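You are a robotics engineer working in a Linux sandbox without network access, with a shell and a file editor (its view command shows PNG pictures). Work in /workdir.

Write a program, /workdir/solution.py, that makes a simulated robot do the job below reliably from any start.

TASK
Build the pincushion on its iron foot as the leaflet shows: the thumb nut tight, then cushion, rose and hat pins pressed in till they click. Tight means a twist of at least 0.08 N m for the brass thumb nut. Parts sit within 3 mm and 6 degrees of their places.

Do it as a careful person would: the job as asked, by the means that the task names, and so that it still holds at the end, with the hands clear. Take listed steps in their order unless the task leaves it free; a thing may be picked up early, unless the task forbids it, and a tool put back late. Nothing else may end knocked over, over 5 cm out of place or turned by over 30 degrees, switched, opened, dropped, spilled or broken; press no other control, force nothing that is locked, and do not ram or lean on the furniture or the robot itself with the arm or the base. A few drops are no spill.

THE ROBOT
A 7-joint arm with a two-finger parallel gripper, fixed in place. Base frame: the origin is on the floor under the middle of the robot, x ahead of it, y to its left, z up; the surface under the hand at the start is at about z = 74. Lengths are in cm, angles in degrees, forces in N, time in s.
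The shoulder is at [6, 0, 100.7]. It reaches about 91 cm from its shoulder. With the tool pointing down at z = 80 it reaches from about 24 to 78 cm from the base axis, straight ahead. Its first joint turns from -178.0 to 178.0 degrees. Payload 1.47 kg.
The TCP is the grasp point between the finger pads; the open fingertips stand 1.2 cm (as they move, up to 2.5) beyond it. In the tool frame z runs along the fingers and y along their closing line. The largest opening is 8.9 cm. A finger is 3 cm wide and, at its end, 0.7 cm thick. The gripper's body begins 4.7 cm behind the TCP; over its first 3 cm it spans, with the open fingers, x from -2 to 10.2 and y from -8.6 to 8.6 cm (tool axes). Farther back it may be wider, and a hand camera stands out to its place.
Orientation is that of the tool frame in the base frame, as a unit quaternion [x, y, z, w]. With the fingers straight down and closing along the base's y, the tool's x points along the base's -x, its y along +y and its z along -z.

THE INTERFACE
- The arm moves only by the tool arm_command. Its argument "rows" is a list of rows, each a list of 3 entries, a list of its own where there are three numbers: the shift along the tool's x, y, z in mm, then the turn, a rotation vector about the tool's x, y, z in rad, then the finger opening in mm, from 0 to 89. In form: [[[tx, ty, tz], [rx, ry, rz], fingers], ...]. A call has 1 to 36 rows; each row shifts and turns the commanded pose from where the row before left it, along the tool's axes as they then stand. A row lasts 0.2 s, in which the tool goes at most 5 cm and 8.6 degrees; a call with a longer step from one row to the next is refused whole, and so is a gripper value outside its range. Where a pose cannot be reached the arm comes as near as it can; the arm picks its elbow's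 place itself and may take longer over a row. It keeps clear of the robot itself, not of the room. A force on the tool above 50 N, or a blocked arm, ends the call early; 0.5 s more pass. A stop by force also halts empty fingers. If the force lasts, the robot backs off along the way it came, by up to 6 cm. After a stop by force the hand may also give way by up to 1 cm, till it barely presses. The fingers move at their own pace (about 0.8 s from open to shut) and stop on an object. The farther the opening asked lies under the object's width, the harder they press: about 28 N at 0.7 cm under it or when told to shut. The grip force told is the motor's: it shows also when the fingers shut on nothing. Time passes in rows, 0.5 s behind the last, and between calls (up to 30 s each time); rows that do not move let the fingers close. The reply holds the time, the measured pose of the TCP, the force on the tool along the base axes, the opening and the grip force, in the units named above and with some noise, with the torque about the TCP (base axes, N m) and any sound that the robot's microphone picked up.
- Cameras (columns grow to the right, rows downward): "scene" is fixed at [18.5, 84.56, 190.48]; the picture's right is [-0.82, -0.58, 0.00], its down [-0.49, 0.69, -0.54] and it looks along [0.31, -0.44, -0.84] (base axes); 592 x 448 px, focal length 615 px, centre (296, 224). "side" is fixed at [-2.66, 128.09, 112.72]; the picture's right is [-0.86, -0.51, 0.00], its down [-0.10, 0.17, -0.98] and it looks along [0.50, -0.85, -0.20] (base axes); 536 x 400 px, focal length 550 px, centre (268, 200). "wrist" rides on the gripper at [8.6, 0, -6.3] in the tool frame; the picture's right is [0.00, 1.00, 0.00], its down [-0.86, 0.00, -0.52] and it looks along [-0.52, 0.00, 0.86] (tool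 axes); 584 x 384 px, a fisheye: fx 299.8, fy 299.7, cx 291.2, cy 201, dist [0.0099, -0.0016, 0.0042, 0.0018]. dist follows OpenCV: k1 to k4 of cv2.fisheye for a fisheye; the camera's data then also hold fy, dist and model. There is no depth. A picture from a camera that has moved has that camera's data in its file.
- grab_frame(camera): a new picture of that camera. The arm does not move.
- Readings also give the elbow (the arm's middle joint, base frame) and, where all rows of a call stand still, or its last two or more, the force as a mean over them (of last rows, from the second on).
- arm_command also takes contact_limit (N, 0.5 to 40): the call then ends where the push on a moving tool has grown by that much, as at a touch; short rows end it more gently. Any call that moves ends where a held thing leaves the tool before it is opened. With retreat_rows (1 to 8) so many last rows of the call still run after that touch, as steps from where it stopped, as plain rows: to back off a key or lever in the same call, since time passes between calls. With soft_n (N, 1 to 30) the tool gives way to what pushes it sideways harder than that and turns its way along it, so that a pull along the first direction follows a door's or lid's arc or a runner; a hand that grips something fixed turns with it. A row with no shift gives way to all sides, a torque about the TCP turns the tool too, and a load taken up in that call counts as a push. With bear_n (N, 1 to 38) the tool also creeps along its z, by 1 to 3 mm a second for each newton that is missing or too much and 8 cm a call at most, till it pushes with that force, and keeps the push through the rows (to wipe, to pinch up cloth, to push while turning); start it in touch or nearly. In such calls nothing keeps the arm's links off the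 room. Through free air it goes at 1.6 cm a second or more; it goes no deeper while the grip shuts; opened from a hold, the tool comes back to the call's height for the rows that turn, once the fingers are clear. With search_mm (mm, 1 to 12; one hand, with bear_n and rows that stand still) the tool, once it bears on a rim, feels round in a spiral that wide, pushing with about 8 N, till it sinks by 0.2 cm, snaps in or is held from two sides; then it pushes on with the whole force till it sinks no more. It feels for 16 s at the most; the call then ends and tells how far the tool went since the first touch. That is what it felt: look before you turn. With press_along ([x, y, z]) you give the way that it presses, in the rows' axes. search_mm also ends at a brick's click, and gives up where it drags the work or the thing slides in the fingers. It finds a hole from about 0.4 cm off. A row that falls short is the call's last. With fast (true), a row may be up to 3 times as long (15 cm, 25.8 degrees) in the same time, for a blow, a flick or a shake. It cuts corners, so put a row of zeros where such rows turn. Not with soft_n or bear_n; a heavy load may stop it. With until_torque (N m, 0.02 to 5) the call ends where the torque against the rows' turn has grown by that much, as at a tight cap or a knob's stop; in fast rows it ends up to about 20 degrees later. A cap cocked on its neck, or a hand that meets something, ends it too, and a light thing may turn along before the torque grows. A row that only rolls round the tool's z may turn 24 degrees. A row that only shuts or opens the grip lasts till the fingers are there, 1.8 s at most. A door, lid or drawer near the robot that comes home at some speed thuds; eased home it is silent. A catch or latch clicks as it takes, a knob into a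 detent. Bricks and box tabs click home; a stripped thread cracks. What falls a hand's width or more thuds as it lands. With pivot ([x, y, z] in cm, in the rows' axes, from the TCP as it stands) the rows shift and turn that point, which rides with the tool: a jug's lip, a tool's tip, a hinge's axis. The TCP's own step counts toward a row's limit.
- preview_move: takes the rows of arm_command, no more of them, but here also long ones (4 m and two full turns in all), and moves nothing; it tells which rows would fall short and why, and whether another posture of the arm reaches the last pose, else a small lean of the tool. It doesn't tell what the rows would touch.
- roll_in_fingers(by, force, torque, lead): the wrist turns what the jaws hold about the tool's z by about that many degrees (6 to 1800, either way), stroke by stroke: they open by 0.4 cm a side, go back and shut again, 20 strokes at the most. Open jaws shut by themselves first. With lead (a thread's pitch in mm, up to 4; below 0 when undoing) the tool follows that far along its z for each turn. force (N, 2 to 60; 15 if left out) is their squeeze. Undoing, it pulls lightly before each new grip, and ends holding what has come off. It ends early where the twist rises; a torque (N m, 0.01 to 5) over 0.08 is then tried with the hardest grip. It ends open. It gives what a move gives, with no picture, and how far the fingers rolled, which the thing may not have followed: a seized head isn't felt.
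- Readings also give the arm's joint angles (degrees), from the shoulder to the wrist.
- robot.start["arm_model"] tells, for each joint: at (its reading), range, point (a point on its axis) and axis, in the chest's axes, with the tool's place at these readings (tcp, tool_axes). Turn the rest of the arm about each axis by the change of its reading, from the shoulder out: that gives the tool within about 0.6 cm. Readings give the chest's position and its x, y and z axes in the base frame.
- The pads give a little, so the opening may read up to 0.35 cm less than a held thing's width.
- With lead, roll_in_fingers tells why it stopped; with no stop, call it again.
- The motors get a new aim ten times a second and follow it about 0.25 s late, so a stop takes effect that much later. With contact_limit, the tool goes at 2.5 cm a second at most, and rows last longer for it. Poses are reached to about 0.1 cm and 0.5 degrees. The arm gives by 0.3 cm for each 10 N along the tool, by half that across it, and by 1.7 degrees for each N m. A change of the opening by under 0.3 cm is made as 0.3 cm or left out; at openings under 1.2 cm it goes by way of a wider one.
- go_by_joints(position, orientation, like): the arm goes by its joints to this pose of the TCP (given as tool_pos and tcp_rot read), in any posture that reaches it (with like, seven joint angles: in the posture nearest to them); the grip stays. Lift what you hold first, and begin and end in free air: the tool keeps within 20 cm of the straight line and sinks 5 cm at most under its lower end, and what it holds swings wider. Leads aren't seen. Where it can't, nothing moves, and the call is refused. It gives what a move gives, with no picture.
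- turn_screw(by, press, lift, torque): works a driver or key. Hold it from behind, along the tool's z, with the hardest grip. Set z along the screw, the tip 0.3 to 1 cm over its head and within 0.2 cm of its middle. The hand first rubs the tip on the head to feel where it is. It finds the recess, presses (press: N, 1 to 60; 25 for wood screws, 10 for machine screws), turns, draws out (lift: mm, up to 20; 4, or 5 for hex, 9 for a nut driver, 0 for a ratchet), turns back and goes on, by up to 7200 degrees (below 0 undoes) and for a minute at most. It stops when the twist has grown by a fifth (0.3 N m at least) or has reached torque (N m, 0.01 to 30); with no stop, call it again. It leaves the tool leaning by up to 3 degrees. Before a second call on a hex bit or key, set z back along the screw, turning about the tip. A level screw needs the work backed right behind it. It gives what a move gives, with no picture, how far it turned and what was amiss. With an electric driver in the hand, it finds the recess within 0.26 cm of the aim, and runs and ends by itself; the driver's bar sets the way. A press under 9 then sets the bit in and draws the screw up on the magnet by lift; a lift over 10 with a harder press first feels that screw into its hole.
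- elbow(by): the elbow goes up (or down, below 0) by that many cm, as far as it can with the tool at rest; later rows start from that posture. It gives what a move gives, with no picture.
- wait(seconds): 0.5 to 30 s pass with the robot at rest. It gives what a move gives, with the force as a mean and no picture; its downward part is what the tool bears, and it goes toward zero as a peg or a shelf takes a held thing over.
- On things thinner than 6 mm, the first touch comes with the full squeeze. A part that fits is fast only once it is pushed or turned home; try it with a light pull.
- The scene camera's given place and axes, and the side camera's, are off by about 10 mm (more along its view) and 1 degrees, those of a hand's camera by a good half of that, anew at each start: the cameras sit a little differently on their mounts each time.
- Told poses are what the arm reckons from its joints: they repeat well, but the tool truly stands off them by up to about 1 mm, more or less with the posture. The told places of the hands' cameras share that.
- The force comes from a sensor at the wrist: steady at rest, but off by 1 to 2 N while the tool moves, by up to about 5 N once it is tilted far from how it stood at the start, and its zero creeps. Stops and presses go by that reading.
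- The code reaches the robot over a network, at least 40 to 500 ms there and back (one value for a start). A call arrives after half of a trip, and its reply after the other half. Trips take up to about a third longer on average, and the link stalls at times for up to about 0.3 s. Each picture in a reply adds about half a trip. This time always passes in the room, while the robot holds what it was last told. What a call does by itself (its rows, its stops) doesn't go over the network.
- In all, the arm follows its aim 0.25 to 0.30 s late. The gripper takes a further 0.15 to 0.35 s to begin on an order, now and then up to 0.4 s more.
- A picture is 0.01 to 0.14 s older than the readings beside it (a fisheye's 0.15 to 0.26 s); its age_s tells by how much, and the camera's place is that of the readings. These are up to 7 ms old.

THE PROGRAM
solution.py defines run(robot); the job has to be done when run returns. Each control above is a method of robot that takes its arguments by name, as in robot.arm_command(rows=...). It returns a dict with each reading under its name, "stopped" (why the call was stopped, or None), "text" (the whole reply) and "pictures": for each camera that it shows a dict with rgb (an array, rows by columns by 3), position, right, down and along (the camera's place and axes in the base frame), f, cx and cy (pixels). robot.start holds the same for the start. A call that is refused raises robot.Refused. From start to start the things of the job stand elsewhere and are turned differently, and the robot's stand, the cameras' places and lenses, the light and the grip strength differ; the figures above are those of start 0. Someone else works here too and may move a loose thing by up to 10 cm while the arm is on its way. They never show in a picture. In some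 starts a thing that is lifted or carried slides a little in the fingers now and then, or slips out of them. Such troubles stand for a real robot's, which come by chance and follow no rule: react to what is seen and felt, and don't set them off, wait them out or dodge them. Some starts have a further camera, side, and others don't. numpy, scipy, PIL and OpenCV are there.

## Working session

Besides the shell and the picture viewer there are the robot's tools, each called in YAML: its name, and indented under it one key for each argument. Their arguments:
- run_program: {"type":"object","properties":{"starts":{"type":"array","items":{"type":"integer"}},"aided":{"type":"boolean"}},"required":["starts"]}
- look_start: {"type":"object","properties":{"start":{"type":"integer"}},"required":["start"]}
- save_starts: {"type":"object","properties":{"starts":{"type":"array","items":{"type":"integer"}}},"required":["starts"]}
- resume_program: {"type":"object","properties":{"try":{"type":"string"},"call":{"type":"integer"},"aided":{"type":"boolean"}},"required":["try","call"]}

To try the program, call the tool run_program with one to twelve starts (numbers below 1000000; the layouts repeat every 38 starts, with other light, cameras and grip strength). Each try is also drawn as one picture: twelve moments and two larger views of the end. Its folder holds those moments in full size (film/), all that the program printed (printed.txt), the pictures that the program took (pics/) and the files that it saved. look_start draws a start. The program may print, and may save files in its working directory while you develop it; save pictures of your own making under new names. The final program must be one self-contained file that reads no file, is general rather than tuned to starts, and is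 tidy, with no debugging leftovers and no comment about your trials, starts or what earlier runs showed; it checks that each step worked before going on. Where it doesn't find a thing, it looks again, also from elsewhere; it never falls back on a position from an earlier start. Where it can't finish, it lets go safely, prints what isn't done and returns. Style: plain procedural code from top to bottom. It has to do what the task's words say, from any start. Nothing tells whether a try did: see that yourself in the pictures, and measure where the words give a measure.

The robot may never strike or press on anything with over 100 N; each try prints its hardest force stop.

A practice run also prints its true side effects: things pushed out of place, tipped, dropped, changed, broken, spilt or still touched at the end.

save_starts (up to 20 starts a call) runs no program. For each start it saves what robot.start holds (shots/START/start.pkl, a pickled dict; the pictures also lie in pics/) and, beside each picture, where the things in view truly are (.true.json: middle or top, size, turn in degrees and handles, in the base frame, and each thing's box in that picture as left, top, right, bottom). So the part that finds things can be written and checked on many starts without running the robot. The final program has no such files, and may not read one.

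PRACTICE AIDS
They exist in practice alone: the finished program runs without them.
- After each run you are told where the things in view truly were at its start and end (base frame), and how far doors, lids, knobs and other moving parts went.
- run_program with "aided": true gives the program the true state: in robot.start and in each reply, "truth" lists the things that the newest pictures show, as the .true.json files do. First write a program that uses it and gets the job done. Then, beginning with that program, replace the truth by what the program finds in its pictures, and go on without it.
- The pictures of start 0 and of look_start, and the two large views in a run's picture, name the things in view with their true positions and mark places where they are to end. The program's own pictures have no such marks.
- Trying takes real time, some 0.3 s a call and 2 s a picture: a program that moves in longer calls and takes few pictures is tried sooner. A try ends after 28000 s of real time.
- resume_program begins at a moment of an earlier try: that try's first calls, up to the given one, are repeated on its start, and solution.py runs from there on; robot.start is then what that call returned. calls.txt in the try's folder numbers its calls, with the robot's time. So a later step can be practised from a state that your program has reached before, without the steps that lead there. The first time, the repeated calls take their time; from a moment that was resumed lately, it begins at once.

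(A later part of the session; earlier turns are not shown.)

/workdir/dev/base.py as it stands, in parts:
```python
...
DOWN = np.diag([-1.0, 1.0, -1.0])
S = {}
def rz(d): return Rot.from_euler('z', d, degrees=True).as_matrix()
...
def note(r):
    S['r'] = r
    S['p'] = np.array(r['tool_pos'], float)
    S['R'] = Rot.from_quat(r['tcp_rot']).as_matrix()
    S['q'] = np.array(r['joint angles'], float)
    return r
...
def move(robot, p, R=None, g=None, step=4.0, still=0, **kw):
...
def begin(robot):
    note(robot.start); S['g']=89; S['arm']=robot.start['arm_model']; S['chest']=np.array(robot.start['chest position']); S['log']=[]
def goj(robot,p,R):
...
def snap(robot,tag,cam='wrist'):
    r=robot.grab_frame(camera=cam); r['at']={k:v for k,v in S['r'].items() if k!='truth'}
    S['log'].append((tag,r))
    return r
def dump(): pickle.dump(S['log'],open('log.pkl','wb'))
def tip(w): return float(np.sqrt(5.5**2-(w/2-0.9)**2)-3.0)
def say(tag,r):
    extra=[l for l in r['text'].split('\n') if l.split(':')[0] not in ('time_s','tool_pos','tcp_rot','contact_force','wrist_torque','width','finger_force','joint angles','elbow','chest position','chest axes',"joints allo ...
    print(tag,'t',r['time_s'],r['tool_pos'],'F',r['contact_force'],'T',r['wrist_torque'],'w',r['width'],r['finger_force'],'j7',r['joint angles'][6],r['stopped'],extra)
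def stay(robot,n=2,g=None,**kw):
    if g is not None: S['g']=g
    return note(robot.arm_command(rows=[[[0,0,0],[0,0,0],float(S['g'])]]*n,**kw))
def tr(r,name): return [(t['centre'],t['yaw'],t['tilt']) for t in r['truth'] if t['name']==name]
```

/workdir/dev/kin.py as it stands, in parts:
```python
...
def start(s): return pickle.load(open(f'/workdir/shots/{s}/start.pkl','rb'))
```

```bash
cd /workdir; grep -v '^\.$' runs/007_start35/printed.txt | cut -c1-330
```

```text
goj 2.2 [ 53.5  10.  100. ] [  12.    2.   -0.  109.    0.   69. -128.] [20.1, 1.9, -8.5, 109.3, 0.5, 68.9, -128.2] None [-0.03 -0.03 -0.1 ]
still t 3.1 [53.48, 9.96, 99.97] F [0.0, 0.2, -0.1] T [-0.03, -0.01, 0.0] w 8.88 0.1 j7 -128.3 None ['mean force: [-0.05, 0.04, 0.04]']
still t 3.9 [53.48, 9.96, 99.97] F [0.1, 0.0, 0.0] T [0.0, 0.01, 0.0] w 8.88 0.1 j7 -128.3 None ['mean force: [-0.04, 0.01, 0.05]']
still t 4.8 [53.48, 9.96, 99.97] F [-0.2, 0.1, 0.2] T [-0.02, -0.04, 0.0] w 8.88 0.2 j7 -128.3 None ['mean force: [-0.03, 0.03, 0.08]']
small 0.05 t 6.0 [53.56, 10.03, 99.99] F [-0.3, -0.1, 0.0] T [0.01, -0.05, 0.0] w 8.88 0.2 j7 -128.8 None ['mean force: [-0.09, -0.01, -0.05]']
small 0.1 t 7.2 [53.61, 9.95, 99.99] F [-0.3, 0.0, -0.1] T [0.0, -0.05, 0.0] w 8.88 0.1 j7 -127.9 None ['mean force: [-0.19, 0.11, -0.03]']
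small 0.2 t 8.4 [53.84, 9.96, 99.99] F [0.1, 0.3, 0.1] T [-0.03, 0.01, 0.0] w 8.88 0.1 j7 -129.0 None ['mean force: [0.02, 0.11, 0.08]']
small -0.2 t 9.8 [53.69, 9.99, 99.99] F [0.0, -0.1, 0.0] T [0.02, -0.01, 0.0] w 8.88 0.1 j7 -128.4 None ['mean force: [-0.08, 0.0, 0.05]']
small -0.05 t 11.0 [53.6, 9.95, 99.99] F [-0.2, 0.2, 0.1] T [-0.03, -0.04, 0.0] w 8.88 0.0 j7 -128.8 None ['mean force: [-0.15, -0.05, -0.01]']
touch 89 expect 76.30 t 19.7 [53.66, 10.0, 76.33] F [-0.4, 0.0, 0.7] T [0.0, -0.04, 0.01] w 8.88 0.2 j7 -131.0 stopped in row 25: the force on the tool changed by as much as was asked; the commanded pose now lies on the row's line, as far along as the tool got ["stopped in row 25: the force on the tool changed by as much as was 
 after t 20.9 [53.67, 10.0, 76.33] F [-0.3, 0.1, 0.0] T [-0.01, -0.03, 0.01] w 8.88 0.1 j7 -130.9 None ['mean force: [-0.1, -0.1, 0.31]']
touch 60 expect 77.18 t 27.7 [53.54, 9.98, 77.23] F [0.2, 0.1, -0.1] T [0.0, 0.03, 0.01] w 6.01 0.1 j7 -130.4 stopped in row 16: the force on the tool changed by as much as was asked; the commanded pose now lies on the row's line, as far along as the tool got ["stopped in row 16: the force on the tool changed by as much as was a
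 after t 29.0 [53.54, 9.99, 77.23] F [-0.2, -0.5, 0.8] T [0.04, 0.02, 0.01] w 6.01 0.1 j7 -130.3 None ['mean force: [-0.39, -0.29, 0.87]']
touch 30 expect 77.57 t 34.7 [53.58, 10.02, 77.64] F [0.0, 0.0, 0.8] T [-0.01, 0.03, 0.0] w 3.0 0.0 j7 -129.7 stopped in row 11: the force on the tool changed by as much as was asked; the commanded pose now lies on the row's line, as far along as the tool got ["stopped in row 11: the force on the tool changed by as much as was a
 after t 35.9 [53.59, 10.02, 77.64] F [0.0, 0.3, 0.4] T [-0.05, 0.02, 0.0] w 3.0 0.0 j7 -129.7 None ['mean force: [0.03, 0.14, 0.46]']
touch 0 expect 77.53 t 41.8 [53.52, 10.0, 77.55] F [0.0, 0.0, 0.7] T [0.01, 0.0, 0.0] w 0.0 22.8 j7 -129.8 stopped in row 12: the force on the tool changed by as much as was asked; the commanded pose now lies on the row's line, as far along as the tool got ["stopped in row 12: the force on the tool changed by as much as was aske
 after t 43.0 [53.51, 10.0, 77.55] F [0.2, 0.1, 0.5] T [-0.01, 0.03, 0.0] w 0.0 22.4 j7 -129.8 None ['mean force: [0.09, 0.1, 0.44]']
palm t 52.2 [59.45, -2.08, 83.65] F [-0.6, 0.4, 1.0] T [-0.04, -0.01, -0.01] w 5.05 0.1 j7 -145.5 stopped in row 16: the force on the tool changed by as much as was asked; the commanded pose now lies on the row's line, as far along as the tool got ["stopped in row 16: the force on the tool changed by as much as was asked; the co
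 after t 53.4 [59.45, -2.08, 83.65] F [0.2, 0.1, 0.3] T [0.0, 0.03, -0.01] w 5.05 0.1 j7 -146.0 None ['mean force: [0.03, 0.17, 0.38]']
goj 56.5 [69.2 13.9 98. ] [  12.   38.   -0.   62.    0.   81. -148.] [11.2, 37.7, 2.0, 61.7, -1.1, 80.6, -147.1] None [0.01 0.02 0.03]
down t 61.8 [69.2, 13.86, 80.6] F [0.1, 0.0, 0.5] T [0.0, 0.01, 0.0] w 6.11 0.1 j7 -146.0 None ['mean force: [-0.07, 0.11, 0.26]']
grip t 63.2 [69.2, 13.86, 80.61] F [0.0, 0.1, 0.2] T [-0.01, 0.01, 0.0] w 3.73 0.1 j7 -146.0 None ['mean force: [-0.08, 0.15, 0.26]']
grip t 64.2 [69.2, 13.86, 80.61] F [-0.1, 0.1, 0.4] T [-0.01, -0.01, 0.0] w 3.73 0.2 j7 -146.0 None ['mean force: [-0.07, 0.19, 0.28]']
goj 68.2 [59.5 -2.  98. ] [  -2.   12.   -0.  100.    0.   68. -142.] [0.5, 12.0, -2.9, 100.0, 0.5, 67.8, -142.6] None [-0.01 -0.05 -0.07]
over t 70.2 [59.56, -1.89, 94.59] F [0.1, 0.4, 0.1] T [-0.07, 0.02, -0.01] w 3.73 0.0 j7 -142.8 None ['mean force: [0.09, 0.28, -0.04]']
[([59.6, 14.7, 77.3], 85.0, 0)]
in t 73.4 [59.37, -2.02, 92.74] F [-0.1, 0.2, 0.1] T [-0.03, 0.0, 0.0] w 3.73 0.1 j7 -142.1 None []
slide t 80.0 [59.46, -2.02, 84.12] F [0.0, 0.3, 0.4] T [-0.05, 0.0, 0.01] w 3.73 0.0 j7 -142.7 None []
 after t 81.3 [59.46, -2.02, 84.12] F [-0.2, 0.1, 0.3] T [-0.01, -0.03, 0.0] w 3.73 0.0 j7 -142.7 None ['mean force: [-0.08, 0.32, 0.3]']
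bottom at 78.58825544497863
open t 82.7 [59.48, -2.0, 84.11] F [0.2, 0.1, 0.2] T [-0.02, 0.04, 0.0] w 5.71 0.1 j7 -142.9 None ['mean force: [0.06, 0.21, 0.19]']
[([59.6, 14.7, 77.3], 85.0, 0)]
goj 91.1 [71.8 -7.3 98. ] [ -6.  43.  -0.  54.   0.  84. 154.] [-4.9, 42.9, -2.8, 53.4, 2.1, 83.9, 152.7] None [ 0.04  0.   -0.08]
down t 96.3 [71.87, -7.23, 77.85] F [0.1, 0.0, 0.1] T [-0.01, 0.02, 0.0] w 4.65 0.0 j7 153.0 None ['mean force: [0.04, 0.22, 0.33]']
grip t 98.1 [71.87, -7.24, 77.87] F [0.0, 0.3, 0.5] T [-0.05, 0.01, 0.0] w 2.87 21.3 j7 153.0 None ['mean force: [-0.05, 0.26, 0.5]']
grip t 99.2 [71.87, -7.24, 77.87] F [-0.3, 0.3, 0.6] T [-0.05, -0.05, -0.01] w 2.87 21.1 j7 153.0 None ['mean force: [-0.03, 0.2, 0.52]']
goj 107.7 [59.5 -2.  98. ] [  -2.   12.   -0.  100.    0.   68. -142.] [-6.0, 12.0, 4.1, 99.9, -0.7, 68.0, -141.7] None [ 0.   -0.02  0.01]
over t 109.2 [59.52, -2.04, 91.72] F [-0.1, -0.3, 0.3] T [0.04, -0.01, 0.0] w 2.87 21.5 j7 -141.8 None ['mean force: [0.27, -0.05, 0.02]']
[([59.5, -2.0, 89.5], -42.0, 0)]
in t 112.4 [59.53, -2.05, 90.06] F [0.0, 0.0, 0.4] T [0.02, 0.0, 0.0] w 2.87 21.2 j7 -142.3 None []
slide t 117.2 [59.54, -2.03, 83.92] F [0.1, 0.1, 0.5] T [-0.03, 0.02, 0.0] w 2.87 21.5 j7 -141.9 None []
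 after t 118.4 [59.55, -2.02, 83.96] F [0.1, 0.0, 0.5] T [-0.01, 0.02, 0.0] w 2.87 21.4 j7 -141.9 None ['mean force: [0.05, 0.06, 0.51]']
bottom at 81.24282522686534
open t 119.7 [59.55, -2.03, 83.96] F [0.2, 0.3, 0.8] T [-0.04, 0.03, 0.0] w 4.19 0.2 j7 -141.9 None ['mean force: [0.09, 0.08, 0.56]']
[([59.5, -2.0, 78.7], -36.0, 0)]
goj 123.0 [57.1 24.5 98. ] [  26.   18.   -0.   91.    0.   70. -134.] [24.1, 18.5, 1.8, 90.9, -0.4, 70.7, -134.1] None [-0.02  0.08  0.01]
down t 128.2 [57.13, 24.57, 79.03] F [0.2, 0.4, 0.5] T [-0.06, 0.03, 0.0] w 5.08 0.1 j7 -133.1 None ['mean force: [-0.14, 0.17, 0.46]']
grip t 130.3 [57.13, 24.57, 79.04] F [0.0, 0.1, 0.6] T [-0.02, 0.01, 0.0] w 3.53 28.3 j7 -133.1 None ['mean force: [-0.04, 0.12, 0.59]']
grip t 131.3 [57.13, 24.57, 79.04] F [0.1, 0.1, 0.7] T [-0.03, 0.02, 0.0] w 3.53 27.5 j7 -133.1 None ['mean force: [-0.02, 0.1, 0.58]']
goj 134.3 [59.5 -2.  98. ] [  -2.   12.   -0.  100.    0.   68. -142.] [-1.2, 12.0, -1.2, 99.9, 0.5, 68.1, -142.6] None [ 0.   -0.06  0.03]
over t 135.7 [59.51, -1.95, 92.91] F [0.0, 0.2, 0.3] T [-0.03, 0.0, -0.01] w 3.53 27.3 j7 -142.3 None ['mean force: [0.27, 0.22, 0.09]']
[([59.5, -2.0, 90.5], -47.0, 0)]
in t 138.9 [59.52, -1.97, 91.21] F [0.3, 0.3, 0.4] T [-0.05, 0.04, 0.0] w 3.53 27.0 j7 -142.3 None []
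slide t 143.4 [59.53, -1.96, 85.66] F [0.1, 0.3, 0.5] T [-0.05, 0.03, 0.0] w 3.53 26.9 j7 -141.9 None []
 after t 144.6 [59.53, -1.96, 85.69] F [0.1, 0.5, 0.4] T [-0.07, 0.03, 0.0] w 3.53 27.4 j7 -141.9 None ['mean force: [0.02, 0.23, 0.44]']
bottom at 81.75607876391274
open t 145.9 [59.52, -1.96, 85.69] F [0.0, 0.3, 0.5] T [-0.06, 0.01, 0.0] w 4.69 0.0 j7 -142.2 None ['mean force: [0.09, 0.17, 0.57]']
[([59.5, -2.0, 80.8], -41.0, 0)]
goj 154.3 [ 65.5 -14.   98. ] [-13.  28.  -0.  77.   0.  75. 152.] [-10.5, 28.1, -3.8, 77.0, 2.0, 75.0, 150.6] None [0.   0.04 0.  ]
down t 159.5 [65.52, -14.07, 77.45] F [0.0, 0.2, 0.5] T [-0.03, 0.0, 0.0] w 7.49 0.0 j7 150.1 None ['mean force: [-0.07, 0.07, 0.62]']
grip t 161.4 [65.55, -14.08, 77.46] F [0.5, -0.1, 2.6] T [-0.04, 0.0, 0.01] w 5.81 19.1 j7 150.1 None ['mean force: [-0.05, 0.07, 1.36]']
grip t 162.5 [65.55, -14.08, 77.46] F [0.4, -0.1, 2.8] T [-0.07, -0.07, 0.02] w 5.81 19.5 j7 150.1 None ['mean force: [0.52, -0.09, 2.81]']
goj 171.0 [59.5 -2.  98. ] [  -2.   12.   -0.  100.    0.   68. -142.] [-2.5, 12.1, 0.4, 99.6, 0.0, 68.2, -141.8] None [0.04 0.03 0.03]
over t 172.4 [59.45, -1.99, 91.25] F [-0.1, 0.0, 0.3] T [-0.01, -0.01, 0.0] w 5.81 19.4 j7 -142.2 None ['mean force: [0.14, -0.05, 0.0]']
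[([59.4, -2.0, 89.5], -144.0, 0)]
in t 175.4 [59.5, -2.02, 89.56] F [-0.3, -0.2, 0.4] T [0.02, -0.05, -0.01] w 5.81 18.9 j7 -142.2 None []
slide t 177.9 [59.49, -2.0, 87.09] F [-0.2, -0.1, 0.5] T [0.01, -0.03, 0.0] w 5.81 18.9 j7 -141.7 None []
 after t 179.1 [59.48, -2.0, 87.11] F [0.1, 0.0, 0.6] T [0.0, 0.01, 0.0] w 5.81 19.0 j7 -141.7 None ['mean force: [-0.13, -0.01, 0.44]']
bottom at 84.80632485359814
open t 180.3 [59.49, -2.0, 87.11] F [-0.1, 0.0, 0.4] T [-0.01, -0.01, 0.0] w 7.1 0.0 j7 -141.7 None ['mean force: [-0.08, -0.04, 0.62]']
[([59.5, -2.0, 82.9], -143.0, 0)]
```

```bash
cd /workdir; python3 - <<'EOF'
import pickle,numpy as np
from PIL import Image
log=pickle.load(open(f'runs/007_start35/log.pkl','rb'))
for t,r in log[:8]: print(t,r['at']['time_s'],[x['centre'] for x in r['truth'] if x['name']=='lace bobbin'])
ims=[Image.fromarray(r['pictures']['wrist']['rgb']) for t,r in log if t in('open89','open30','open0','pearl collar held','green ribbon bobbin held','tart tin held','tart tin placed','palm','lace bobbin hover')]
W=Image.new('RGB',(584*3,384*3))
for k,i in enumerate(ims): W.paste(i,(584*(k%3),384*(k//3)))
W.save(f'/tmp/a.png')
EOF
```

```text
open89 13.8 [[69.2, 13.9, 77.3]]
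open60 23.7 [[69.2, 13.9, 77.3]]
open30 31.6 [[69.2, 13.9, 77.3]]
open0 38.6 [[69.2, 13.9, 77.3]]
palm 48.3 [[69.2, 13.9, 77.3]]
lace bobbin hover 58.6 [[59.6, 14.7, 77.3]]
lace bobbin held 70.2 [[59.6, 14.7, 77.3]]
lace bobbin placed 84.3 [[59.6, 14.7, 77.3]]
```

View /tmp/a.png

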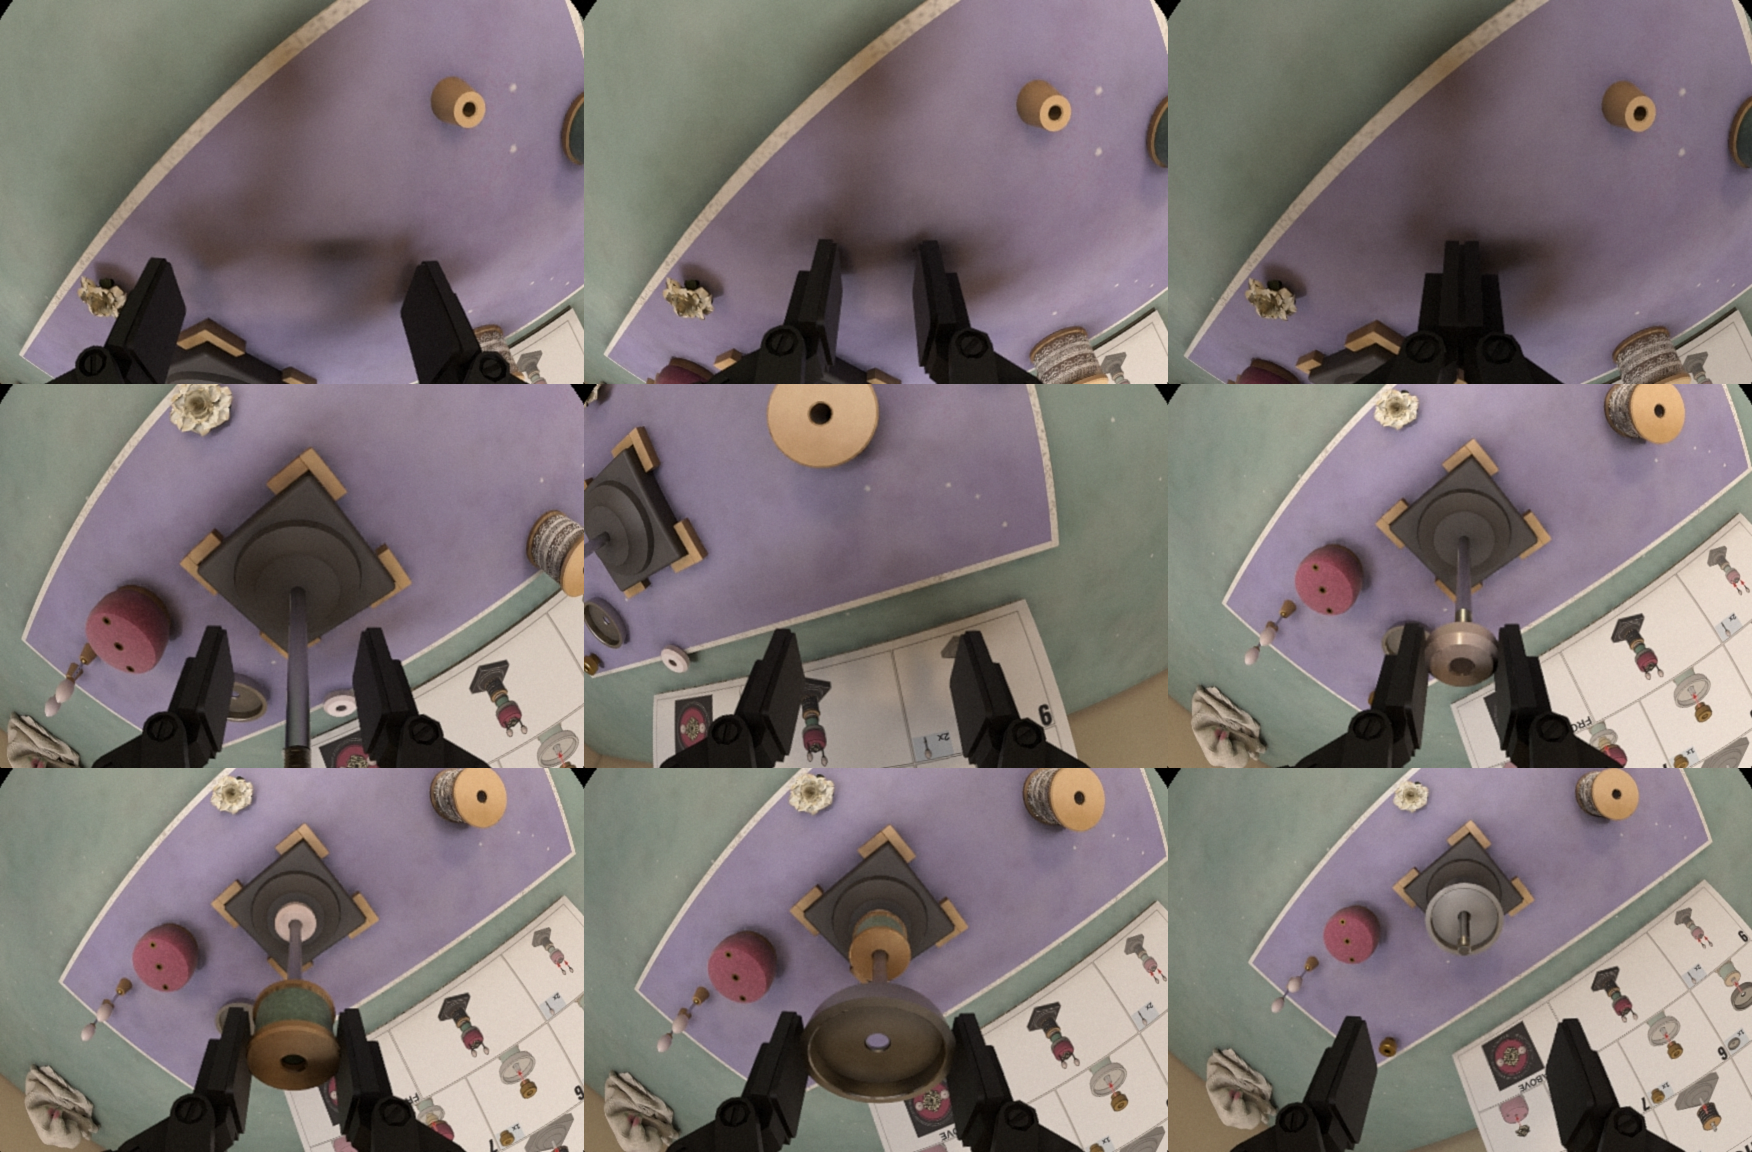

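```bash
cd /workdir; cat >> dev/base.py <<'EOF'
LOGF=open('dbg.txt','w')
def print(*a):
    LOGF.write(' '.join(str(x) for x in a)+'\n'); LOGF.flush()
EOF
cat dev/base.py > solution.py; cat >> solution.py <<'EOF'
def pick(robot,name,c,w,bite,yaw,h,sq=8):
    for k in range(3):
        Rg=rz(yaw)@DOWN
        goj(robot,[c[0],c[1],99],Rg)
        z=c[2]+h/2-bite+tip(w)
        move(robot,[c[0],c[1],z+5],Rg,g=w*10+16,still=3); t=tr(snap(robot,name+' hover'),name)
        c2=min([np.array(x[0]) for x in t],key=lambda x:np.linalg.norm(x-c)) if t else c
        if np.linalg.norm(c2-c)<.3: break
        c=c2; move(robot,S['p']*[1,1,0]+[0,0,99])
    say('down',move(robot,[c[0],c[1],z],Rg,step=1,still=2,contact_limit=5))
    say('grip',stay(robot,1,g=max(0,w*10-sq))); say('grip',stay(robot,2))
    move(robot,[c[0],c[1],z+3],Rg,step=1)
    move(robot,[c[0],c[1],99],Rg)
    return z-(c[2]-h/2)
def run(robot):
    begin(robot)
    T={}
    for t in robot.start['truth']: T.setdefault(t['name'],t)
    pins=sorted([t['centre'] for t in robot.start['truth'] if t['name']=='pearl hat pin'],key=lambda c:-c[1])
    F=np.array([pins[0][0]+5.5,pins[0][1]+19.5,75.1])
    R=rz(-40)@DOWN
    for name,w,bite,yaw,h,zb in [('lace bobbin',4.5,0.9,-20,4.4,78.1),('pearl collar',3.0,0.95,20,1.2,82.5),('green ribbon bobbin',3.5,1.5,-20,3.0,83.7),('tart tin',5.9,0.9,15,1.2,86.7)]:
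        below=pick(robot,name,np.array(T[name]['centre']),w,bite,yaw,h)
        goj(robot,[F[0],F[1],99],R)
        say('over',move(robot,[F[0],F[1],88.3+below+0.7],R,still=2)); print(tr(snap(robot,name+' held'),name))
        say('in',move(robot,[F[0],F[1],88.3+below-1.0],R,step=0.15,contact_limit=4))
        say('slide',move(robot,[F[0],F[1],zb+below-0.5],R,step=0.3,contact_limit=4))
        say(' after',stay(robot,3)); print('bottom at',S['p'][2]-below)
        say('open',stay(robot,1,g=w*10+12))
        move(robot,[F[0],F[1],99],R,still=1); print(tr(snap(robot,name+' placed'),name))
    name='brass thumb nut'
    below=pick(robot,name,np.array(T[name]['centre']),2.4,1.0,15,2.1)
    R=rz(-20)@DOWN
    goj(robot,[F[0],F[1],99],R)
    say('over',move(robot,[F[0],F[1],88.3+below+0.7],R,still=2)); print(tr(snap(robot,name+' held'),name))
    say('in',move(robot,[F[0],F[1],88.3+below-1.5],R,step=0.1,contact_limit=4))
    say(' after',stay(robot,3)); print('bottom at',S['p'][2]-below); print(tr(snap(robot,name+' on'),name))
    for k in range(4):
        r=note(robot.arm_command(rows=[[[0,0,0],[0,0,np.radians(10)],S['g']]]*7,bear_n=4,until_torque=0.15)); say('turn',r); print('bottom at',S['p'][2]-below); print(tr(snap(robot,name+' on'),name))
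    for k in range(3):
        r=note(robot.roll_in_fingers(by=1800,force=20,torque=0.15,lead=1.25)); say('roll',r); print('bottom at',S['p'][2]-below); print(tr(snap(robot,name+' on'),name))
    move(robot,[F[0],F[1],99],S['R'],still=1); print(tr(snap(robot,name+' placed'),name))
    dump()
EOF
```

```text
(no output)
```

run_program:
  starts: [35]
  aided: true

```text
start 35: the program ran to its end; ended at 319 s after 98 calls; force stops 0; side effects: none; picture: runs/008_start35/film.png
truly, at the start (base frame, cm): lace bobbin middle [69.2, 13.9, 77.3], turned 85.0 degrees; pearl collar middle [71.8, -7.3, 75.7], turned 18.0 degrees; green ribbon bobbin middle [57.1, 24.5, 76.6], turned -27.0 degrees; tart tin middle [65.5, -14.0, 75.7], turned -90.0 degrees; brass thumb nut middle [69.1, -23.4, 76.1], turned -38.0 degrees; velvet cushion middle [55.0, -13.3, 77.0], turned -37.0 degrees; ivory paper rose middle [49.2, 0.4, 76.2], turned 158.0 degrees; pearl hat pin middle [54.0, -21.5, 78.4], turned -90.0 degrees; pearl hat pin middle [54.0, -26.3, 78.4], turned -90.0 degrees; iron foot middle [59.5, -2.0, 81.7], turned -90.0 degrees; lilac project board middle [59.5, -2.0, 75.3], turned -90.0 degrees
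truly, at the end (base frame, cm): lace bobbin middle [59.6, -2.0, 80.3], turned 66.0 degrees; pearl collar middle [59.5, -2.0, 83.1], turned -34.0 degrees; green ribbon bobbin middle [59.5, -2.0, 85.2], turned -47.0 degrees; tart tin middle [59.5, -2.0, 87.3], turned -145.0 degrees; brass thumb nut middle [59.5, -2.0, 88.1], turned -73.0 degrees; velvet cushion middle [55.0, -13.3, 77.0], turned -37.0 degrees; ivory paper rose middle [49.2, 0.4, 76.2], turned 158.0 degrees; pearl hat pin middle [54.0, -21.5, 78.4], turned -90.0 degrees; pearl hat pin middle [54.0, -26.3, 78.4], turned -90.0 degrees; iron foot middle [59.5, -2.0, 81.7], turned -90.0 degrees; lilac project board middle [59.5, -2.0, 75.3], turned -90.0 degrees; pincushion leaflet middle [86.1, 2.5, 87.3], turned -89.0 degrees
```

```bash
cd /workdir; grep -vE '^(goj|down|open|over| after)' runs/008_start35/dbg.txt | sed 's/stopped in row \([0-9]*\): the force on the tool changed by as much as was asked; the commanded pose now lies on the row.s line, as far along as the tool got/TOUCH\1/g' | cut -c1-600
```

```text
grip t 9.8 [69.2, 13.93, 80.95] F [-0.3, -0.2, 2.2] T [0.0, -0.05, 0.0] w 4.39 21.6 j7 -146.8 None ['mean force: [-0.34, -0.06, 0.97]']
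grip t 10.8 [69.19, 13.93, 80.94] F [0.1, -0.5, 2.3] T [0.05, -0.03, 0.0] w 4.39 22.2 j7 -146.8 None ['mean force: [-0.06, -0.33, 2.4]']
[([59.5, -2.1, 91.2], 66.0, 1)]
in t 20.0 [59.57, -2.01, 93.16] F [0.1, 0.0, -0.1] T [0.02, 0.0, 0.0] w 4.39 21.7 j7 -142.9 None []
slide t 27.3 [59.56, -1.96, 83.95] F [-0.4, -0.1, 0.7] T [0.03, 0.0, 0.01] w 4.39 21.4 j7 -142.9 TOUCH33 ["TOUCH33"]
bottom at 78.11825544497863
[([59.6, -2.0, 80.3], 67.0, 0)]
grip t 45.7 [71.84, -7.29, 77.8] F [-0.2, 0.2, 0.4] T [-0.03, -0.03, 0.0] w 2.87 22.0 j7 152.4 None ['mean force: [-0.08, 0.13, 0.15]']
grip t 46.8 [71.84, -7.29, 77.8] F [-0.1, 0.1, 0.0] T [-0.01, -0.01, 0.0] w 2.87 22.0 j7 152.4 None ['mean force: [-0.06, 0.12, 0.18]']
[([59.5, -2.0, 89.7], -42.0, 0)]
in t 62.6 [59.51, -2.01, 89.91] F [-0.2, 0.2, 0.4] T [-0.02, -0.03, 0.01] w 2.87 22.0 j7 -142.4 None []
slide t 63.9 [59.55, -1.98, 89.52] F [-0.1, 0.3, 0.6] T [-0.02, 0.03, 0.0] w 2.87 21.2 j7 -142.4 TOUCH3 ["TOUCH3"]
bottom at 86.80282522686535
[([59.5, -2.0, 83.1], -34.0, 0)]
grip t 76.8 [57.16, 24.5, 79.09] F [0.0, 0.5, 0.2] T [-0.08, 0.0, 0.0] w 3.53 27.1 j7 -133.7 None ['mean force: [0.02, 0.34, 0.36]']
grip t 77.9 [57.16, 24.5, 79.09] F [0.1, 0.2, 0.3] T [-0.04, 0.03, 0.0] w 3.53 27.0 j7 -133.7 None ['mean force: [0.07, 0.35, 0.29]']
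[([59.4, -2.1, 90.4], -47.0, 0)]
in t 88.0 [59.49, -1.99, 91.27] F [0.3, -0.1, 0.1] T [-0.03, -0.04, 0.0] w 3.53 26.7 j7 -142.4 None []
slide t 91.5 [59.53, -1.92, 87.66] F [0.1, -0.6, 0.9] T [0.01, -0.03, 0.0] w 3.46 27.4 j7 -141.9 TOUCH14 ["TOUCH14"]
bottom at 83.72607876391274
[([59.5, -1.9, 85.2], -46.0, 0)]
grip t 109.5 [65.53, -13.96, 77.54] F [-0.1, 0.1, 0.5] T [-0.02, -0.01, 0.0] w 5.81 22.0 j7 150.7 None ['mean force: [-0.03, 0.03, 0.63]']
grip t 110.6 [65.53, -13.96, 77.54] F [0.1, 0.1, 0.5] T [-0.02, 0.01, 0.0] w 5.81 21.7 j7 150.7 None ['mean force: [0.03, 0.03, 0.48]']
[([59.4, -2.1, 89.5], -145.0, 0)]
in t 124.6 [59.54, -2.04, 89.67] F [-0.3, 0.1, 0.3] T [-0.01, -0.05, 0.0] w 5.81 22.0 j7 -142.2 None []
slide t 126.1 [59.53, -2.03, 89.14] F [0.1, 0.5, 1.3] T [-0.02, -0.01, 0.0] w 5.81 21.9 j7 -142.2 TOUCH4 ["TOUCH4"]
bottom at 86.73632485359816
[([59.5, -2.0, 87.3], -145.0, 0)]
grip t 144.2 [69.12, -23.39, 78.67] F [-0.2, 0.2, 0.8] T [-0.02, -0.02, 0.0] w 2.48 27.3 j7 143.2 None ['mean force: [-0.01, 0.16, 0.72]']
grip t 145.2 [69.12, -23.39, 78.67] F [0.1, 0.3, 0.6] T [-0.04, 0.02, 0.0] w 2.48 27.9 j7 143.2 None ['mean force: [-0.08, 0.19, 0.76]']
[([59.4, -2.1, 90.1], -73.0, 0)]
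in t 160.4 [59.5, -1.99, 91.39] F [0.5, 0.4, 1.2] T [-0.01, 0.01, -0.01] w 2.48 27.4 j7 -161.9 TOUCH16 ["TOUCH16"]
bottom at 87.79818791290161
[([59.5, -2.0, 88.9], -73.0, 0)]
turn t 163.9 [59.52, -1.97, 91.36] F [0.9, 1.1, 4.0] T [0.03, -0.02, 0.01] w 2.48 27.7 j7 -93.6 None []
bottom at 87.76818791290161
[([59.5, -2.0, 88.8], -143.0, 0)]
turn t 166.1 [59.55, -1.99, 91.34] F [2.2, 1.2, 2.9] T [0.0, -0.05, -0.01] w 2.48 27.7 j7 -25.2 None []
bottom at 87.74818791290161
[([59.5, -2.0, 88.8], 148.0, 0)]
turn t 168.3 [59.53, -2.0, 91.31] F [2.3, 1.4, 3.0] T [-0.02, -0.02, 0.02] w 2.48 27.3 j7 43.1 None []
bottom at 87.71818791290161
[([59.5, -2.0, 88.8], 78.0, 0)]
turn t 170.6 [59.51, -2.01, 91.28] F [0.0, 1.1, 3.3] T [-0.02, 0.0, 0.02] w 2.48 27.5 j7 111.1 None []
bottom at 87.68818791290161
[([59.5, -2.0, 88.8], 8.0, 0)]
roll t 232.5 [59.52, -2.01, 90.95] F [0.1, 0.3, 0.5] T [-0.06, 0.01, 0.0] w 3.76 0.1 j7 175.7 None ['mean force: [0.1, 0.03, 0.47]', 'fingers rolled: 970.0', 'strokes: 6']
bottom at 87.35818791290161
[([59.5, -2.0, 88.4], 126.0, 0)]
roll t 294.2 [59.55, -1.99, 90.68] F [0.2, -0.2, 0.4] T [0.03, 0.04, 0.0] w 3.76 0.1 j7 158.1 None ['mean force: [-0.04, -0.05, 0.45]', 'fingers rolled: 880.0', 'strokes: 6']
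bottom at 87.08818791290162
[([59.5, -2.0, 88.1], -30.0, 0)]
roll t 317.5 [59.54, -1.99, 90.67] F [0.0, -0.1, 0.6] T [0.01, 0.01, 0.0] w 3.76 0.0 j7 -31.1 the twist at the wrist rose to the torque asked for ['mean force: [0.05, 0.04, 0.32]', 'fingers rolled: 31.0', 'strokes: 2', 'stopped: the twist at the wrist rose to the torque asked for']
bottom at 87.07818791290161
[([59.5, -2.0, 88.1], -73.0, 0)]
[([59.5, -2.0, 88.1], -73.0, 0)]
```

```bash
cd /workdir; tail -3 runs/008_start35/calls.txt; python3 - <<'EOF'
import re
s=open('solution.py').read()
pick=s[s.index('def pick('):s.index('def run(')]
open('dev/pick0.py','w').write(pick)
import pickle
m=pickle.load(open('shots/35/start.pkl','rb'))['arm_model']
open('dev/armm.py','w').write('ARM='+repr(m)+'\n')
EOF
cat dev/base.py dev/armm.py dev/pick0.py > solution.py; cat >> solution.py <<'EOF'
def run(robot):
    print(list(robot.start.keys()))
    robot.start.setdefault('arm_model',ARM)
    begin(robot)
    F=np.array([59.5,-2,75.1])
    name='velvet cushion'
    below=pick(robot,name,np.array([55.0,-13.3,77.0]),5.7,2.0,53,3.8,sq=4)
    R=rz(0)@DOWN
    R=rz(180)@DOWN
    goj(robot,[F[0],F[1],100],R)
    say('over',move(robot,[F[0],F[1],89.3+below+0.7],R,still=2)); print(tr(snap(robot,name+' held'),name))
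    say('in',move(robot,[F[0],F[1],86.5+below],R,step=0.1,contact_limit=3)); print('bottom at',S['p'][2]-below)
    for f in (5,8,11,14,18,22,26):
        r=stay(robot,6,bear_n=f); say(f'press {f}',r); print('bottom at',S['p'][2]-below, tr(snap(robot,name+' on'),name))
        if 'click' in r['text']: break
    say('open',stay(robot,1,g=70))
    move(robot,[F[0],F[1],99],R,still=1); print(tr(snap(robot,name+' placed'),name))
    name='ivory paper rose'
    below=pick(robot,name,np.array([49.2,0.4,76.2]),3.1,1.1,90,2.2,sq=6)
    R=rz(90)@DOWN
    goj(robot,[F[0],F[1],100],R)
    say('over',move(robot,[F[0],F[1],90.9+below+0.7],R,still=2)); t=tr(snap(robot,name+' held'),name); print(t)
    say('in',move(robot,[F[0],F[1],89.0+below],R,step=0.1,contact_limit=3)); print('bottom at',S['p'][2]-below)
    for f in (5,8,11,14,18,22):
        r=stay(robot,6,bear_n=f); say(f'press {f}',r); print('bottom at',S['p'][2]-below, tr(snap(robot,name+' on'),name))
        if 'click' in r['text']: break
    say('open',stay(robot,1,g=45))
    move(robot,[F[0],F[1],99],R,still=1); print(tr(snap(robot,name+' placed'),name))
    name='pearl hat pin'
    for y,dy in ((-21.5,2.1),(-26.3,-2.1)):
        below=pick(robot,name,np.array([54,y,78.4]),1.4,1.7,-90,6.0,sq=14)
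        R=rz(-90)@DOWN
        move(robot,S['p']+[0,0,4])
        goj(robot,[F[0],F[1]+dy,103],R)
        say('over',move(robot,[F[0],F[1]+dy,90.9+below+0.7],R,still=2)); t=tr(snap(robot,name+' held'),name); print(t)
        say('in',move(robot,[F[0],F[1]+dy,88.5+below],R,step=0.1,contact_limit=3)); print('bottom at',S['p'][2]-below)
        for f in (5,8,11,14,18,22):
            r=stay(robot,6,bear_n=f); say(f'press {f}',r); print('bottom at',S['p'][2]-below, tr(snap(robot,name+' on'),name))
            if 'click' in r['text']: break
        say('open',stay(robot,1,g=30))
        move(robot,[F[0],F[1]+dy,102],R,still=1); print(tr(snap(robot,name+' placed'),name))
    dump()
EOF
cat > dev/show.sh <<'EOF'
grep -vE '^(goj|down|open|over| after)' $1/dbg.txt | sed 's/stopped in row \([0-9]*\): the force on the tool changed by as much as was asked; the commanded pose now lies on the row.s line, as far along as the tool got/TOUCH\1/g' | cut -c1-600
EOF
```

```text
96 317.6 s grab_frame
97 319.1 s arm_command
98 319.2 s grab_frame
```

resume_program:
  try: "008_start35"
  call: 97
  aided: true

```text
start 35: the program ran to its end; ended at 472 s after 112 calls; force stops 0; side effects: none; picture: runs/009_start35/film.png
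truly, at the start (base frame, cm): lace bobbin middle [69.2, 13.9, 77.3], turned 85.0 degrees; pearl collar middle [71.8, -7.3, 75.7], turned 18.0 degrees; green ribbon bobbin middle [57.1, 24.5, 76.6], turned -27.0 degrees; tart tin middle [65.5, -14.0, 75.7], turned -90.0 degrees; brass thumb nut middle [69.1, -23.4, 76.1], turned -38.0 degrees; velvet cushion middle [55.0, -13.3, 77.0], turned -37.0 degrees; ivory paper rose middle [49.2, 0.4, 76.2], turned 158.0 degrees; pearl hat pin middle [54.0, -21.5, 78.4], turned -90.0 degrees; pearl hat pin middle [54.0, -26.3, 78.4], turned -90.0 degrees; iron foot middle [59.5, -2.0, 81.7], turned -90.0 degrees; lilac project board middle [59.5, -2.0, 75.3], turned -90.0 degrees
truly, at the end (base frame, cm): lace bobbin middle [59.6, -2.0, 80.3], turned 66.0 degrees; pearl collar middle [59.6, -2.0, 83.1], turned -34.0 degrees; green ribbon bobbin middle [59.5, -1.9, 85.2], turned -45.0 degrees; tart tin middle [59.6, -1.9, 87.3], turned -143.0 degrees; brass thumb nut middle [59.6, -2.0, 88.1], turned -73.0 degrees; velvet cushion middle [59.6, -1.9, 88.9], turned 92.0 degrees; ivory paper rose middle [59.5, -2.0, 91.0], turned 160.0 degrees; pearl hat pin middle [59.5, 0.0, 92.6], turned -86.0 degrees; pearl hat pin middle [59.6, -3.9, 92.6], turned -89.0 degrees; iron foot middle [59.6, -2.0, 81.7], turned -90.0 degrees; lilac project board middle [59.5, -2.0, 75.3], turned -90.0 degrees; pincushion leaflet middle [86.1, 2.5, 87.3], turned -89.0 degrees
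```

```bash
cd /workdir; sh dev/show.sh $(ls -d runs/009*)
```

```text
['stopped', 'text', 'time_s', 'tool_pos', 'tcp_rot', 'contact_force', 'wrist_torque', 'width', 'finger_force', 'joint angles', 'elbow', "joints allow a turn about the tool's z of", 'chest position', 'chest axes', 'truth', 'pictures', 'arm_model']
grip t 329.4 [54.97, -13.31, 79.02] F [-0.2, 0.3, 0.5] T [-0.07, -0.03, 0.0] w 5.81 11.6 j7 110.8 None ['mean force: [0.06, 0.24, 0.45]']
grip t 330.4 [54.97, -13.31, 79.02] F [-0.2, 0.1, 0.5] T [-0.02, -0.02, 0.01] w 5.81 12.5 j7 110.8 None ['mean force: [0.04, 0.27, 0.48]']
[([59.4, -2.0, 91.9], 90.0, 1)]
in t 345.1 [59.56, -2.0, 91.03] F [0.1, 0.2, 1.1] T [-0.05, 0.02, 0.0] w 5.81 11.8 j7 -1.5 TOUCH32 ["TOUCH32"]
bottom at 87.08728670836103
press 5 t 346.9 [59.54, -1.99, 91.01] F [-0.1, 0.5, 4.9] T [-0.04, 0.01, 0.01] w 5.81 12.8 j7 -1.5 None ['mean force: [-0.12, 0.27, 4.13]']
bottom at 87.06728670836104 [([59.5, -2.0, 89.0], 90.0, 0)]
press 8 t 349.0 [59.58, -1.98, 90.99] F [-0.6, -0.1, 7.7] T [-0.06, 0.06, 0.0] w 5.81 12.8 j7 -1.4 None ['mean force: [-0.61, 0.11, 6.91]']
bottom at 87.04728670836103 [([59.5, -2.0, 89.0], 90.0, 0)]
press 11 t 351.0 [59.58, -1.98, 90.99] F [-1.7, 0.3, 10.7] T [-0.13, 0.09, 0.0] w 5.81 13.1 j7 -1.4 None ['mean force: [-1.5, -0.08, 10.12]']
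bottom at 87.04728670836103 [([59.5, -2.0, 89.0], 90.0, 0)]
press 14 t 353.0 [59.65, -2.02, 90.98] F [-2.3, -0.2, 13.5] T [-0.05, 0.15, 0.0] w 5.81 12.5 j7 -1.4 None ['mean force: [-2.59, -0.04, 13.11]']
bottom at 87.03728670836104 [([59.6, -2.0, 89.0], 90.0, 0)]
press 18 t 355.0 [59.74, -2.01, 90.7] F [-2.7, 0.1, 16.8] T [-0.03, 0.07, 0.0] w 5.78 15.4 j7 -1.5 None ['mean force: [-2.7, 0.04, 15.69]']
bottom at 86.75728670836104 [([59.7, -2.0, 89.0], 90.0, 1)]
press 22 t 357.0 [59.78, -2.01, 90.02] F [-2.2, -0.1, 17.3] T [-0.02, 0.02, 0.01] w 5.78 14.5 j7 -1.5 None ['mean force: [-2.7, -0.03, 17.41]']
bottom at 86.07728670836103 [([59.6, -2.0, 89.0], 90.0, 0)]
press 26 t 359.1 [59.88, -1.99, 89.95] F [-5.6, 0.3, 25.3] T [-0.03, 0.21, 0.0] w 5.78 15.1 j7 -1.5 None ['mean force: [-5.02, 0.19, 24.22]']
bottom at 86.00728670836104 [([59.7, -2.0, 89.0], 90.0, 1)]
[([59.6, -2.0, 89.0], 90.0, 0)]
grip t 372.8 [49.23, 0.42, 78.67] F [0.1, 0.4, 0.7] T [-0.05, 0.03, 0.0] w 2.87 10.3 j7 91.1 None ['mean force: [-0.03, 0.29, 0.64]']
grip t 373.8 [49.23, 0.42, 78.67] F [0.1, 0.3, 0.5] T [-0.05, 0.02, 0.0] w 2.87 10.0 j7 91.1 None ['mean force: [-0.01, 0.31, 0.65]']
[([59.5, -2.0, 92.7], 158.0, 1)]
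in t 383.9 [59.55, -2.06, 93.69] F [0.0, 0.2, 1.6] T [-0.03, 0.04, -0.01] w 2.9 11.1 j7 87.7 TOUCH18 ["TOUCH18"]
bottom at 90.12854415013726
press 5 t 385.8 [59.6, -2.02, 93.64] F [-0.8, 0.1, 4.7] T [-0.07, 0.04, 0.0] w 2.9 10.9 j7 87.8 None ['mean force: [-0.6, -0.06, 3.9]']
bottom at 90.07854415013726 [([59.6, -2.0, 91.2], 158.0, 1)]
press 8 t 387.8 [59.64, -2.05, 93.56] F [-1.6, 0.0, 8.2] T [-0.03, 0.18, 0.01] w 2.9 11.0 j7 87.7 None ['mean force: [-1.53, -0.15, 7.26]', 'heard: snap']
bottom at 89.99854415013726 [([59.6, -2.0, 91.1], 158.0, 0)]
press 11 t 389.7 [59.63, -2.05, 93.55] F [-1.6, -0.2, 10.6] T [-0.03, 0.17, 0.01] w 2.9 10.9 j7 87.7 None ['mean force: [-1.74, -0.28, 10.1]']
bottom at 89.98854415013726 [([59.6, -2.0, 91.1], 158.0, 1)]
press 14 t 391.8 [59.67, -2.06, 93.54] F [-3.5, -0.3, 13.8] T [0.02, 0.18, 0.01] w 2.9 10.8 j7 87.7 None ['mean force: [-3.01, -0.31, 13.52]']
bottom at 89.97854415013727 [([59.6, -2.0, 91.1], 158.0, 1)]
press 18 t 393.7 [59.67, -2.08, 93.54] F [-5.3, -0.2, 18.3] T [0.02, 0.31, 0.01] w 2.9 10.4 j7 87.7 None ['mean force: [-4.91, -0.23, 17.47]']
bottom at 89.97854415013727 [([59.6, -2.0, 91.1], 158.0, 1)]
press 22 t 395.7 [59.66, -2.07, 93.45] F [-7.3, -0.1, 21.6] T [0.03, 0.42, 0.01] w 2.9 10.9 j7 87.6 None ['mean force: [-6.91, -0.13, 20.96]', 'heard: snap']
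bottom at 89.88854415013726 [([59.6, -2.1, 91.0], 158.0, 1)]
[([59.6, -2.1, 91.0], 158.0, 0)]
grip t 410.2 [54.03, -21.51, 82.19] F [0.2, 0.3, 0.6] T [-0.05, 0.04, 0.01] w 1.35 28.1 j7 -113.8 None ['mean force: [0.13, 0.24, 0.59]']
grip t 411.2 [54.03, -21.51, 82.19] F [0.0, 0.3, 0.8] T [-0.05, 0.0, 0.01] w 1.35 27.8 j7 -113.8 None ['mean force: [0.15, 0.25, 0.62]']
[([59.5, 0.0, 94.6], -90.0, 0), ([54.0, -26.3, 78.4], -90.0, 0)]
in t 422.2 [59.54, 0.04, 96.91] F [0.3, 0.3, 0.9] T [-0.02, 0.05, 0.0] w 1.35 27.7 j7 -89.5 TOUCH18 ["TOUCH18"]
bottom at 90.11363756653549
press 5 t 424.1 [59.56, 0.05, 96.8] F [0.0, 0.9, 4.6] T [0.0, 0.04, 0.0] w 1.35 28.2 j7 -90.1 None ['mean force: [-0.12, 0.77, 4.04]']
bottom at 90.00363756653549 [([59.5, 0.1, 93.0], -89.0, 1), ([54.0, -26.3, 78.4], -90.0, 0)]
press 8 t 426.1 [59.52, 0.08, 96.37] F [0.0, 0.9, 5.9] T [-0.04, 0.03, 0.0] w 1.35 27.8 j7 -90.0 None ['mean force: [0.04, 0.84, 5.25]', 'heard: snap']
bottom at 89.5736375665355 [([59.5, 0.1, 92.6], -89.0, 1), ([54.0, -26.3, 78.4], -90.0, 0)]
press 11 t 428.1 [59.63, 0.11, 96.32] F [-1.0, 1.5, 11.7] T [0.02, 0.06, -0.01] w 1.35 27.9 j7 -90.1 None ['mean force: [-0.78, 1.44, 9.93]']
bottom at 89.52363756653548 [([59.6, 0.2, 92.5], -89.0, 1), ([54.0, -26.3, 78.4], -90.0, 0)]
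press 14 t 430.1 [59.68, 0.15, 96.3] F [-1.5, 1.8, 13.8] T [-0.01, 0.07, -0.02] w 1.35 27.6 j7 -90.0 None ['mean force: [-1.27, 1.57, 13.34]']
bottom at 89.50363756653549 [([59.7, 0.2, 92.5], -90.0, 1), ([54.0, -26.3, 78.4], -90.0, 0)]
press 18 t 432.1 [59.79, 0.1, 96.25] F [-1.6, 1.8, 17.9] T [-0.01, 0.13, -0.02] w 1.35 27.8 j7 -90.0 None ['mean force: [-1.76, 1.62, 16.89]']
bottom at 89.45363756653549 [([59.8, 0.2, 92.5], -90.0, 2), ([54.0, -26.3, 78.4], -90.0, 0)]
press 22 t 434.1 [59.82, 0.12, 95.91] F [-1.7, 1.0, 20.6] T [0.01, 0.17, -0.02] w 1.35 27.9 j7 -89.9 None ['mean force: [-1.91, 1.17, 19.27]']
bottom at 89.11363756653549 [([59.8, 0.2, 92.5], -90.0, 2), ([54.0, -26.3, 78.4], -90.0, 0)]
[([59.6, -0.1, 92.6], -91.0, 3), ([54.0, -26.3, 78.4], -90.0, 0)]
grip t 445.2 [53.96, -26.24, 82.15] F [0.2, 0.4, 0.5] T [-0.07, 0.04, -0.01] w 1.35 27.4 j7 -118.8 None ['mean force: [0.2, 0.39, 0.45]']
grip t 446.2 [53.96, -26.24, 82.15] F [0.2, 0.7, 0.7] T [-0.1, 0.03, -0.01] w 1.35 28.2 j7 -118.8 None ['mean force: [0.18, 0.34, 0.49]']
[([59.6, -0.1, 92.6], -91.0, 3), ([59.5, -4.2, 94.6], -90.0, 2)]
in t 457.2 [59.52, -4.15, 96.85] F [0.3, 0.0, 1.0] T [-0.02, 0.1, 0.0] w 1.35 27.9 j7 -93.8 TOUCH18 ["TOUCH18"]
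bottom at 90.05363756653549
press 5 t 459.1 [59.57, -4.17, 96.75] F [-0.6, 0.0, 4.6] T [-0.07, 0.09, 0.01] w 1.35 27.5 j7 -93.8 None ['mean force: [-0.29, -0.08, 3.74]']
bottom at 89.95363756653549 [([59.7, -0.2, 92.7], -89.0, 5), ([59.6, -4.2, 93.0], -91.0, 1)]
press 8 t 461.1 [59.51, -4.15, 96.31] F [0.2, -0.3, 5.2] T [-0.04, 0.05, 0.0] w 1.35 27.5 j7 -93.7 None ['mean force: [-0.21, -0.23, 5.18]', 'heard: snap']
bottom at 89.5136375665355 [([59.6, -0.2, 92.7], -88.0, 5), ([59.6, -4.2, 92.5], -91.0, 1)]
press 11 t 463.0 [59.64, -4.21, 96.24] F [0.0, -0.8, 10.0] T [-0.11, 0.07, 0.01] w 1.35 27.8 j7 -93.7 None ['mean force: [-0.57, -0.43, 9.49]']
bottom at 89.44363756653549 [([59.6, -0.3, 92.7], -88.0, 5), ([59.6, -4.3, 92.5], -91.0, 0)]
press 14 t 465.0 [59.69, -4.23, 96.23] F [-1.2, -0.6, 14.0] T [-0.11, 0.08, 0.02] w 1.35 27.6 j7 -93.7 None ['mean force: [-0.95, -0.54, 13.38]']
bottom at 89.4336375665355 [([59.7, -0.4, 92.7], -88.0, 6), ([59.7, -4.3, 92.5], -90.0, 0)]
press 18 t 467.0 [59.76, -4.25, 96.18] F [-1.5, -0.2, 17.8] T [-0.07, 0.12, 0.03] w 1.35 27.9 j7 -93.8 None ['mean force: [-1.44, -0.32, 16.93]']
bottom at 89.3836375665355 [([59.7, -0.4, 92.7], -87.0, 6), ([59.7, -4.3, 92.5], -90.0, 1)]
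press 22 t 469.0 [59.82, -4.21, 95.9] F [-1.8, -0.7, 21.8] T [-0.13, 0.19, 0.03] w 1.35 28.3 j7 -93.7 None ['mean force: [-1.76, -0.54, 19.7]']
bottom at 89.1036375665355 [([59.7, -0.4, 92.7], -87.0, 6), ([59.8, -4.3, 92.5], -90.0, 1)]
[([59.5, 0.0, 92.6], -86.0, 3), ([59.6, -3.9, 92.6], -89.0, 2)]
```

```bash
cd /workdir; python3 - <<'EOF'
import pickle,numpy as np
from PIL import Image
log=pickle.load(open(f'runs/009_start35/log.pkl','rb'))
ims=[Image.fromarray(r['pictures']['wrist']['rgb']).crop((172,120,412,384)).resize((440,484),Image.BICUBIC) for t,r in log if t.endswith(('held','placed'))]
W=Image.new('RGB',(440*4,484*2))
for k,i in enumerate(ims): W.paste(i,(440*(k%4),484*(k//4)))
W.save(f'/tmp/a.png')
EOF
ls runs/009_start35/film
```

```text
00_0s.png
01_20s.png
02_44s.png
03_64s.png
04_81s.png
05_102s.png
06_127s.png
07_155s.png
08_294s.png
09_355s.png
10_415s.png
11_472s.png
```

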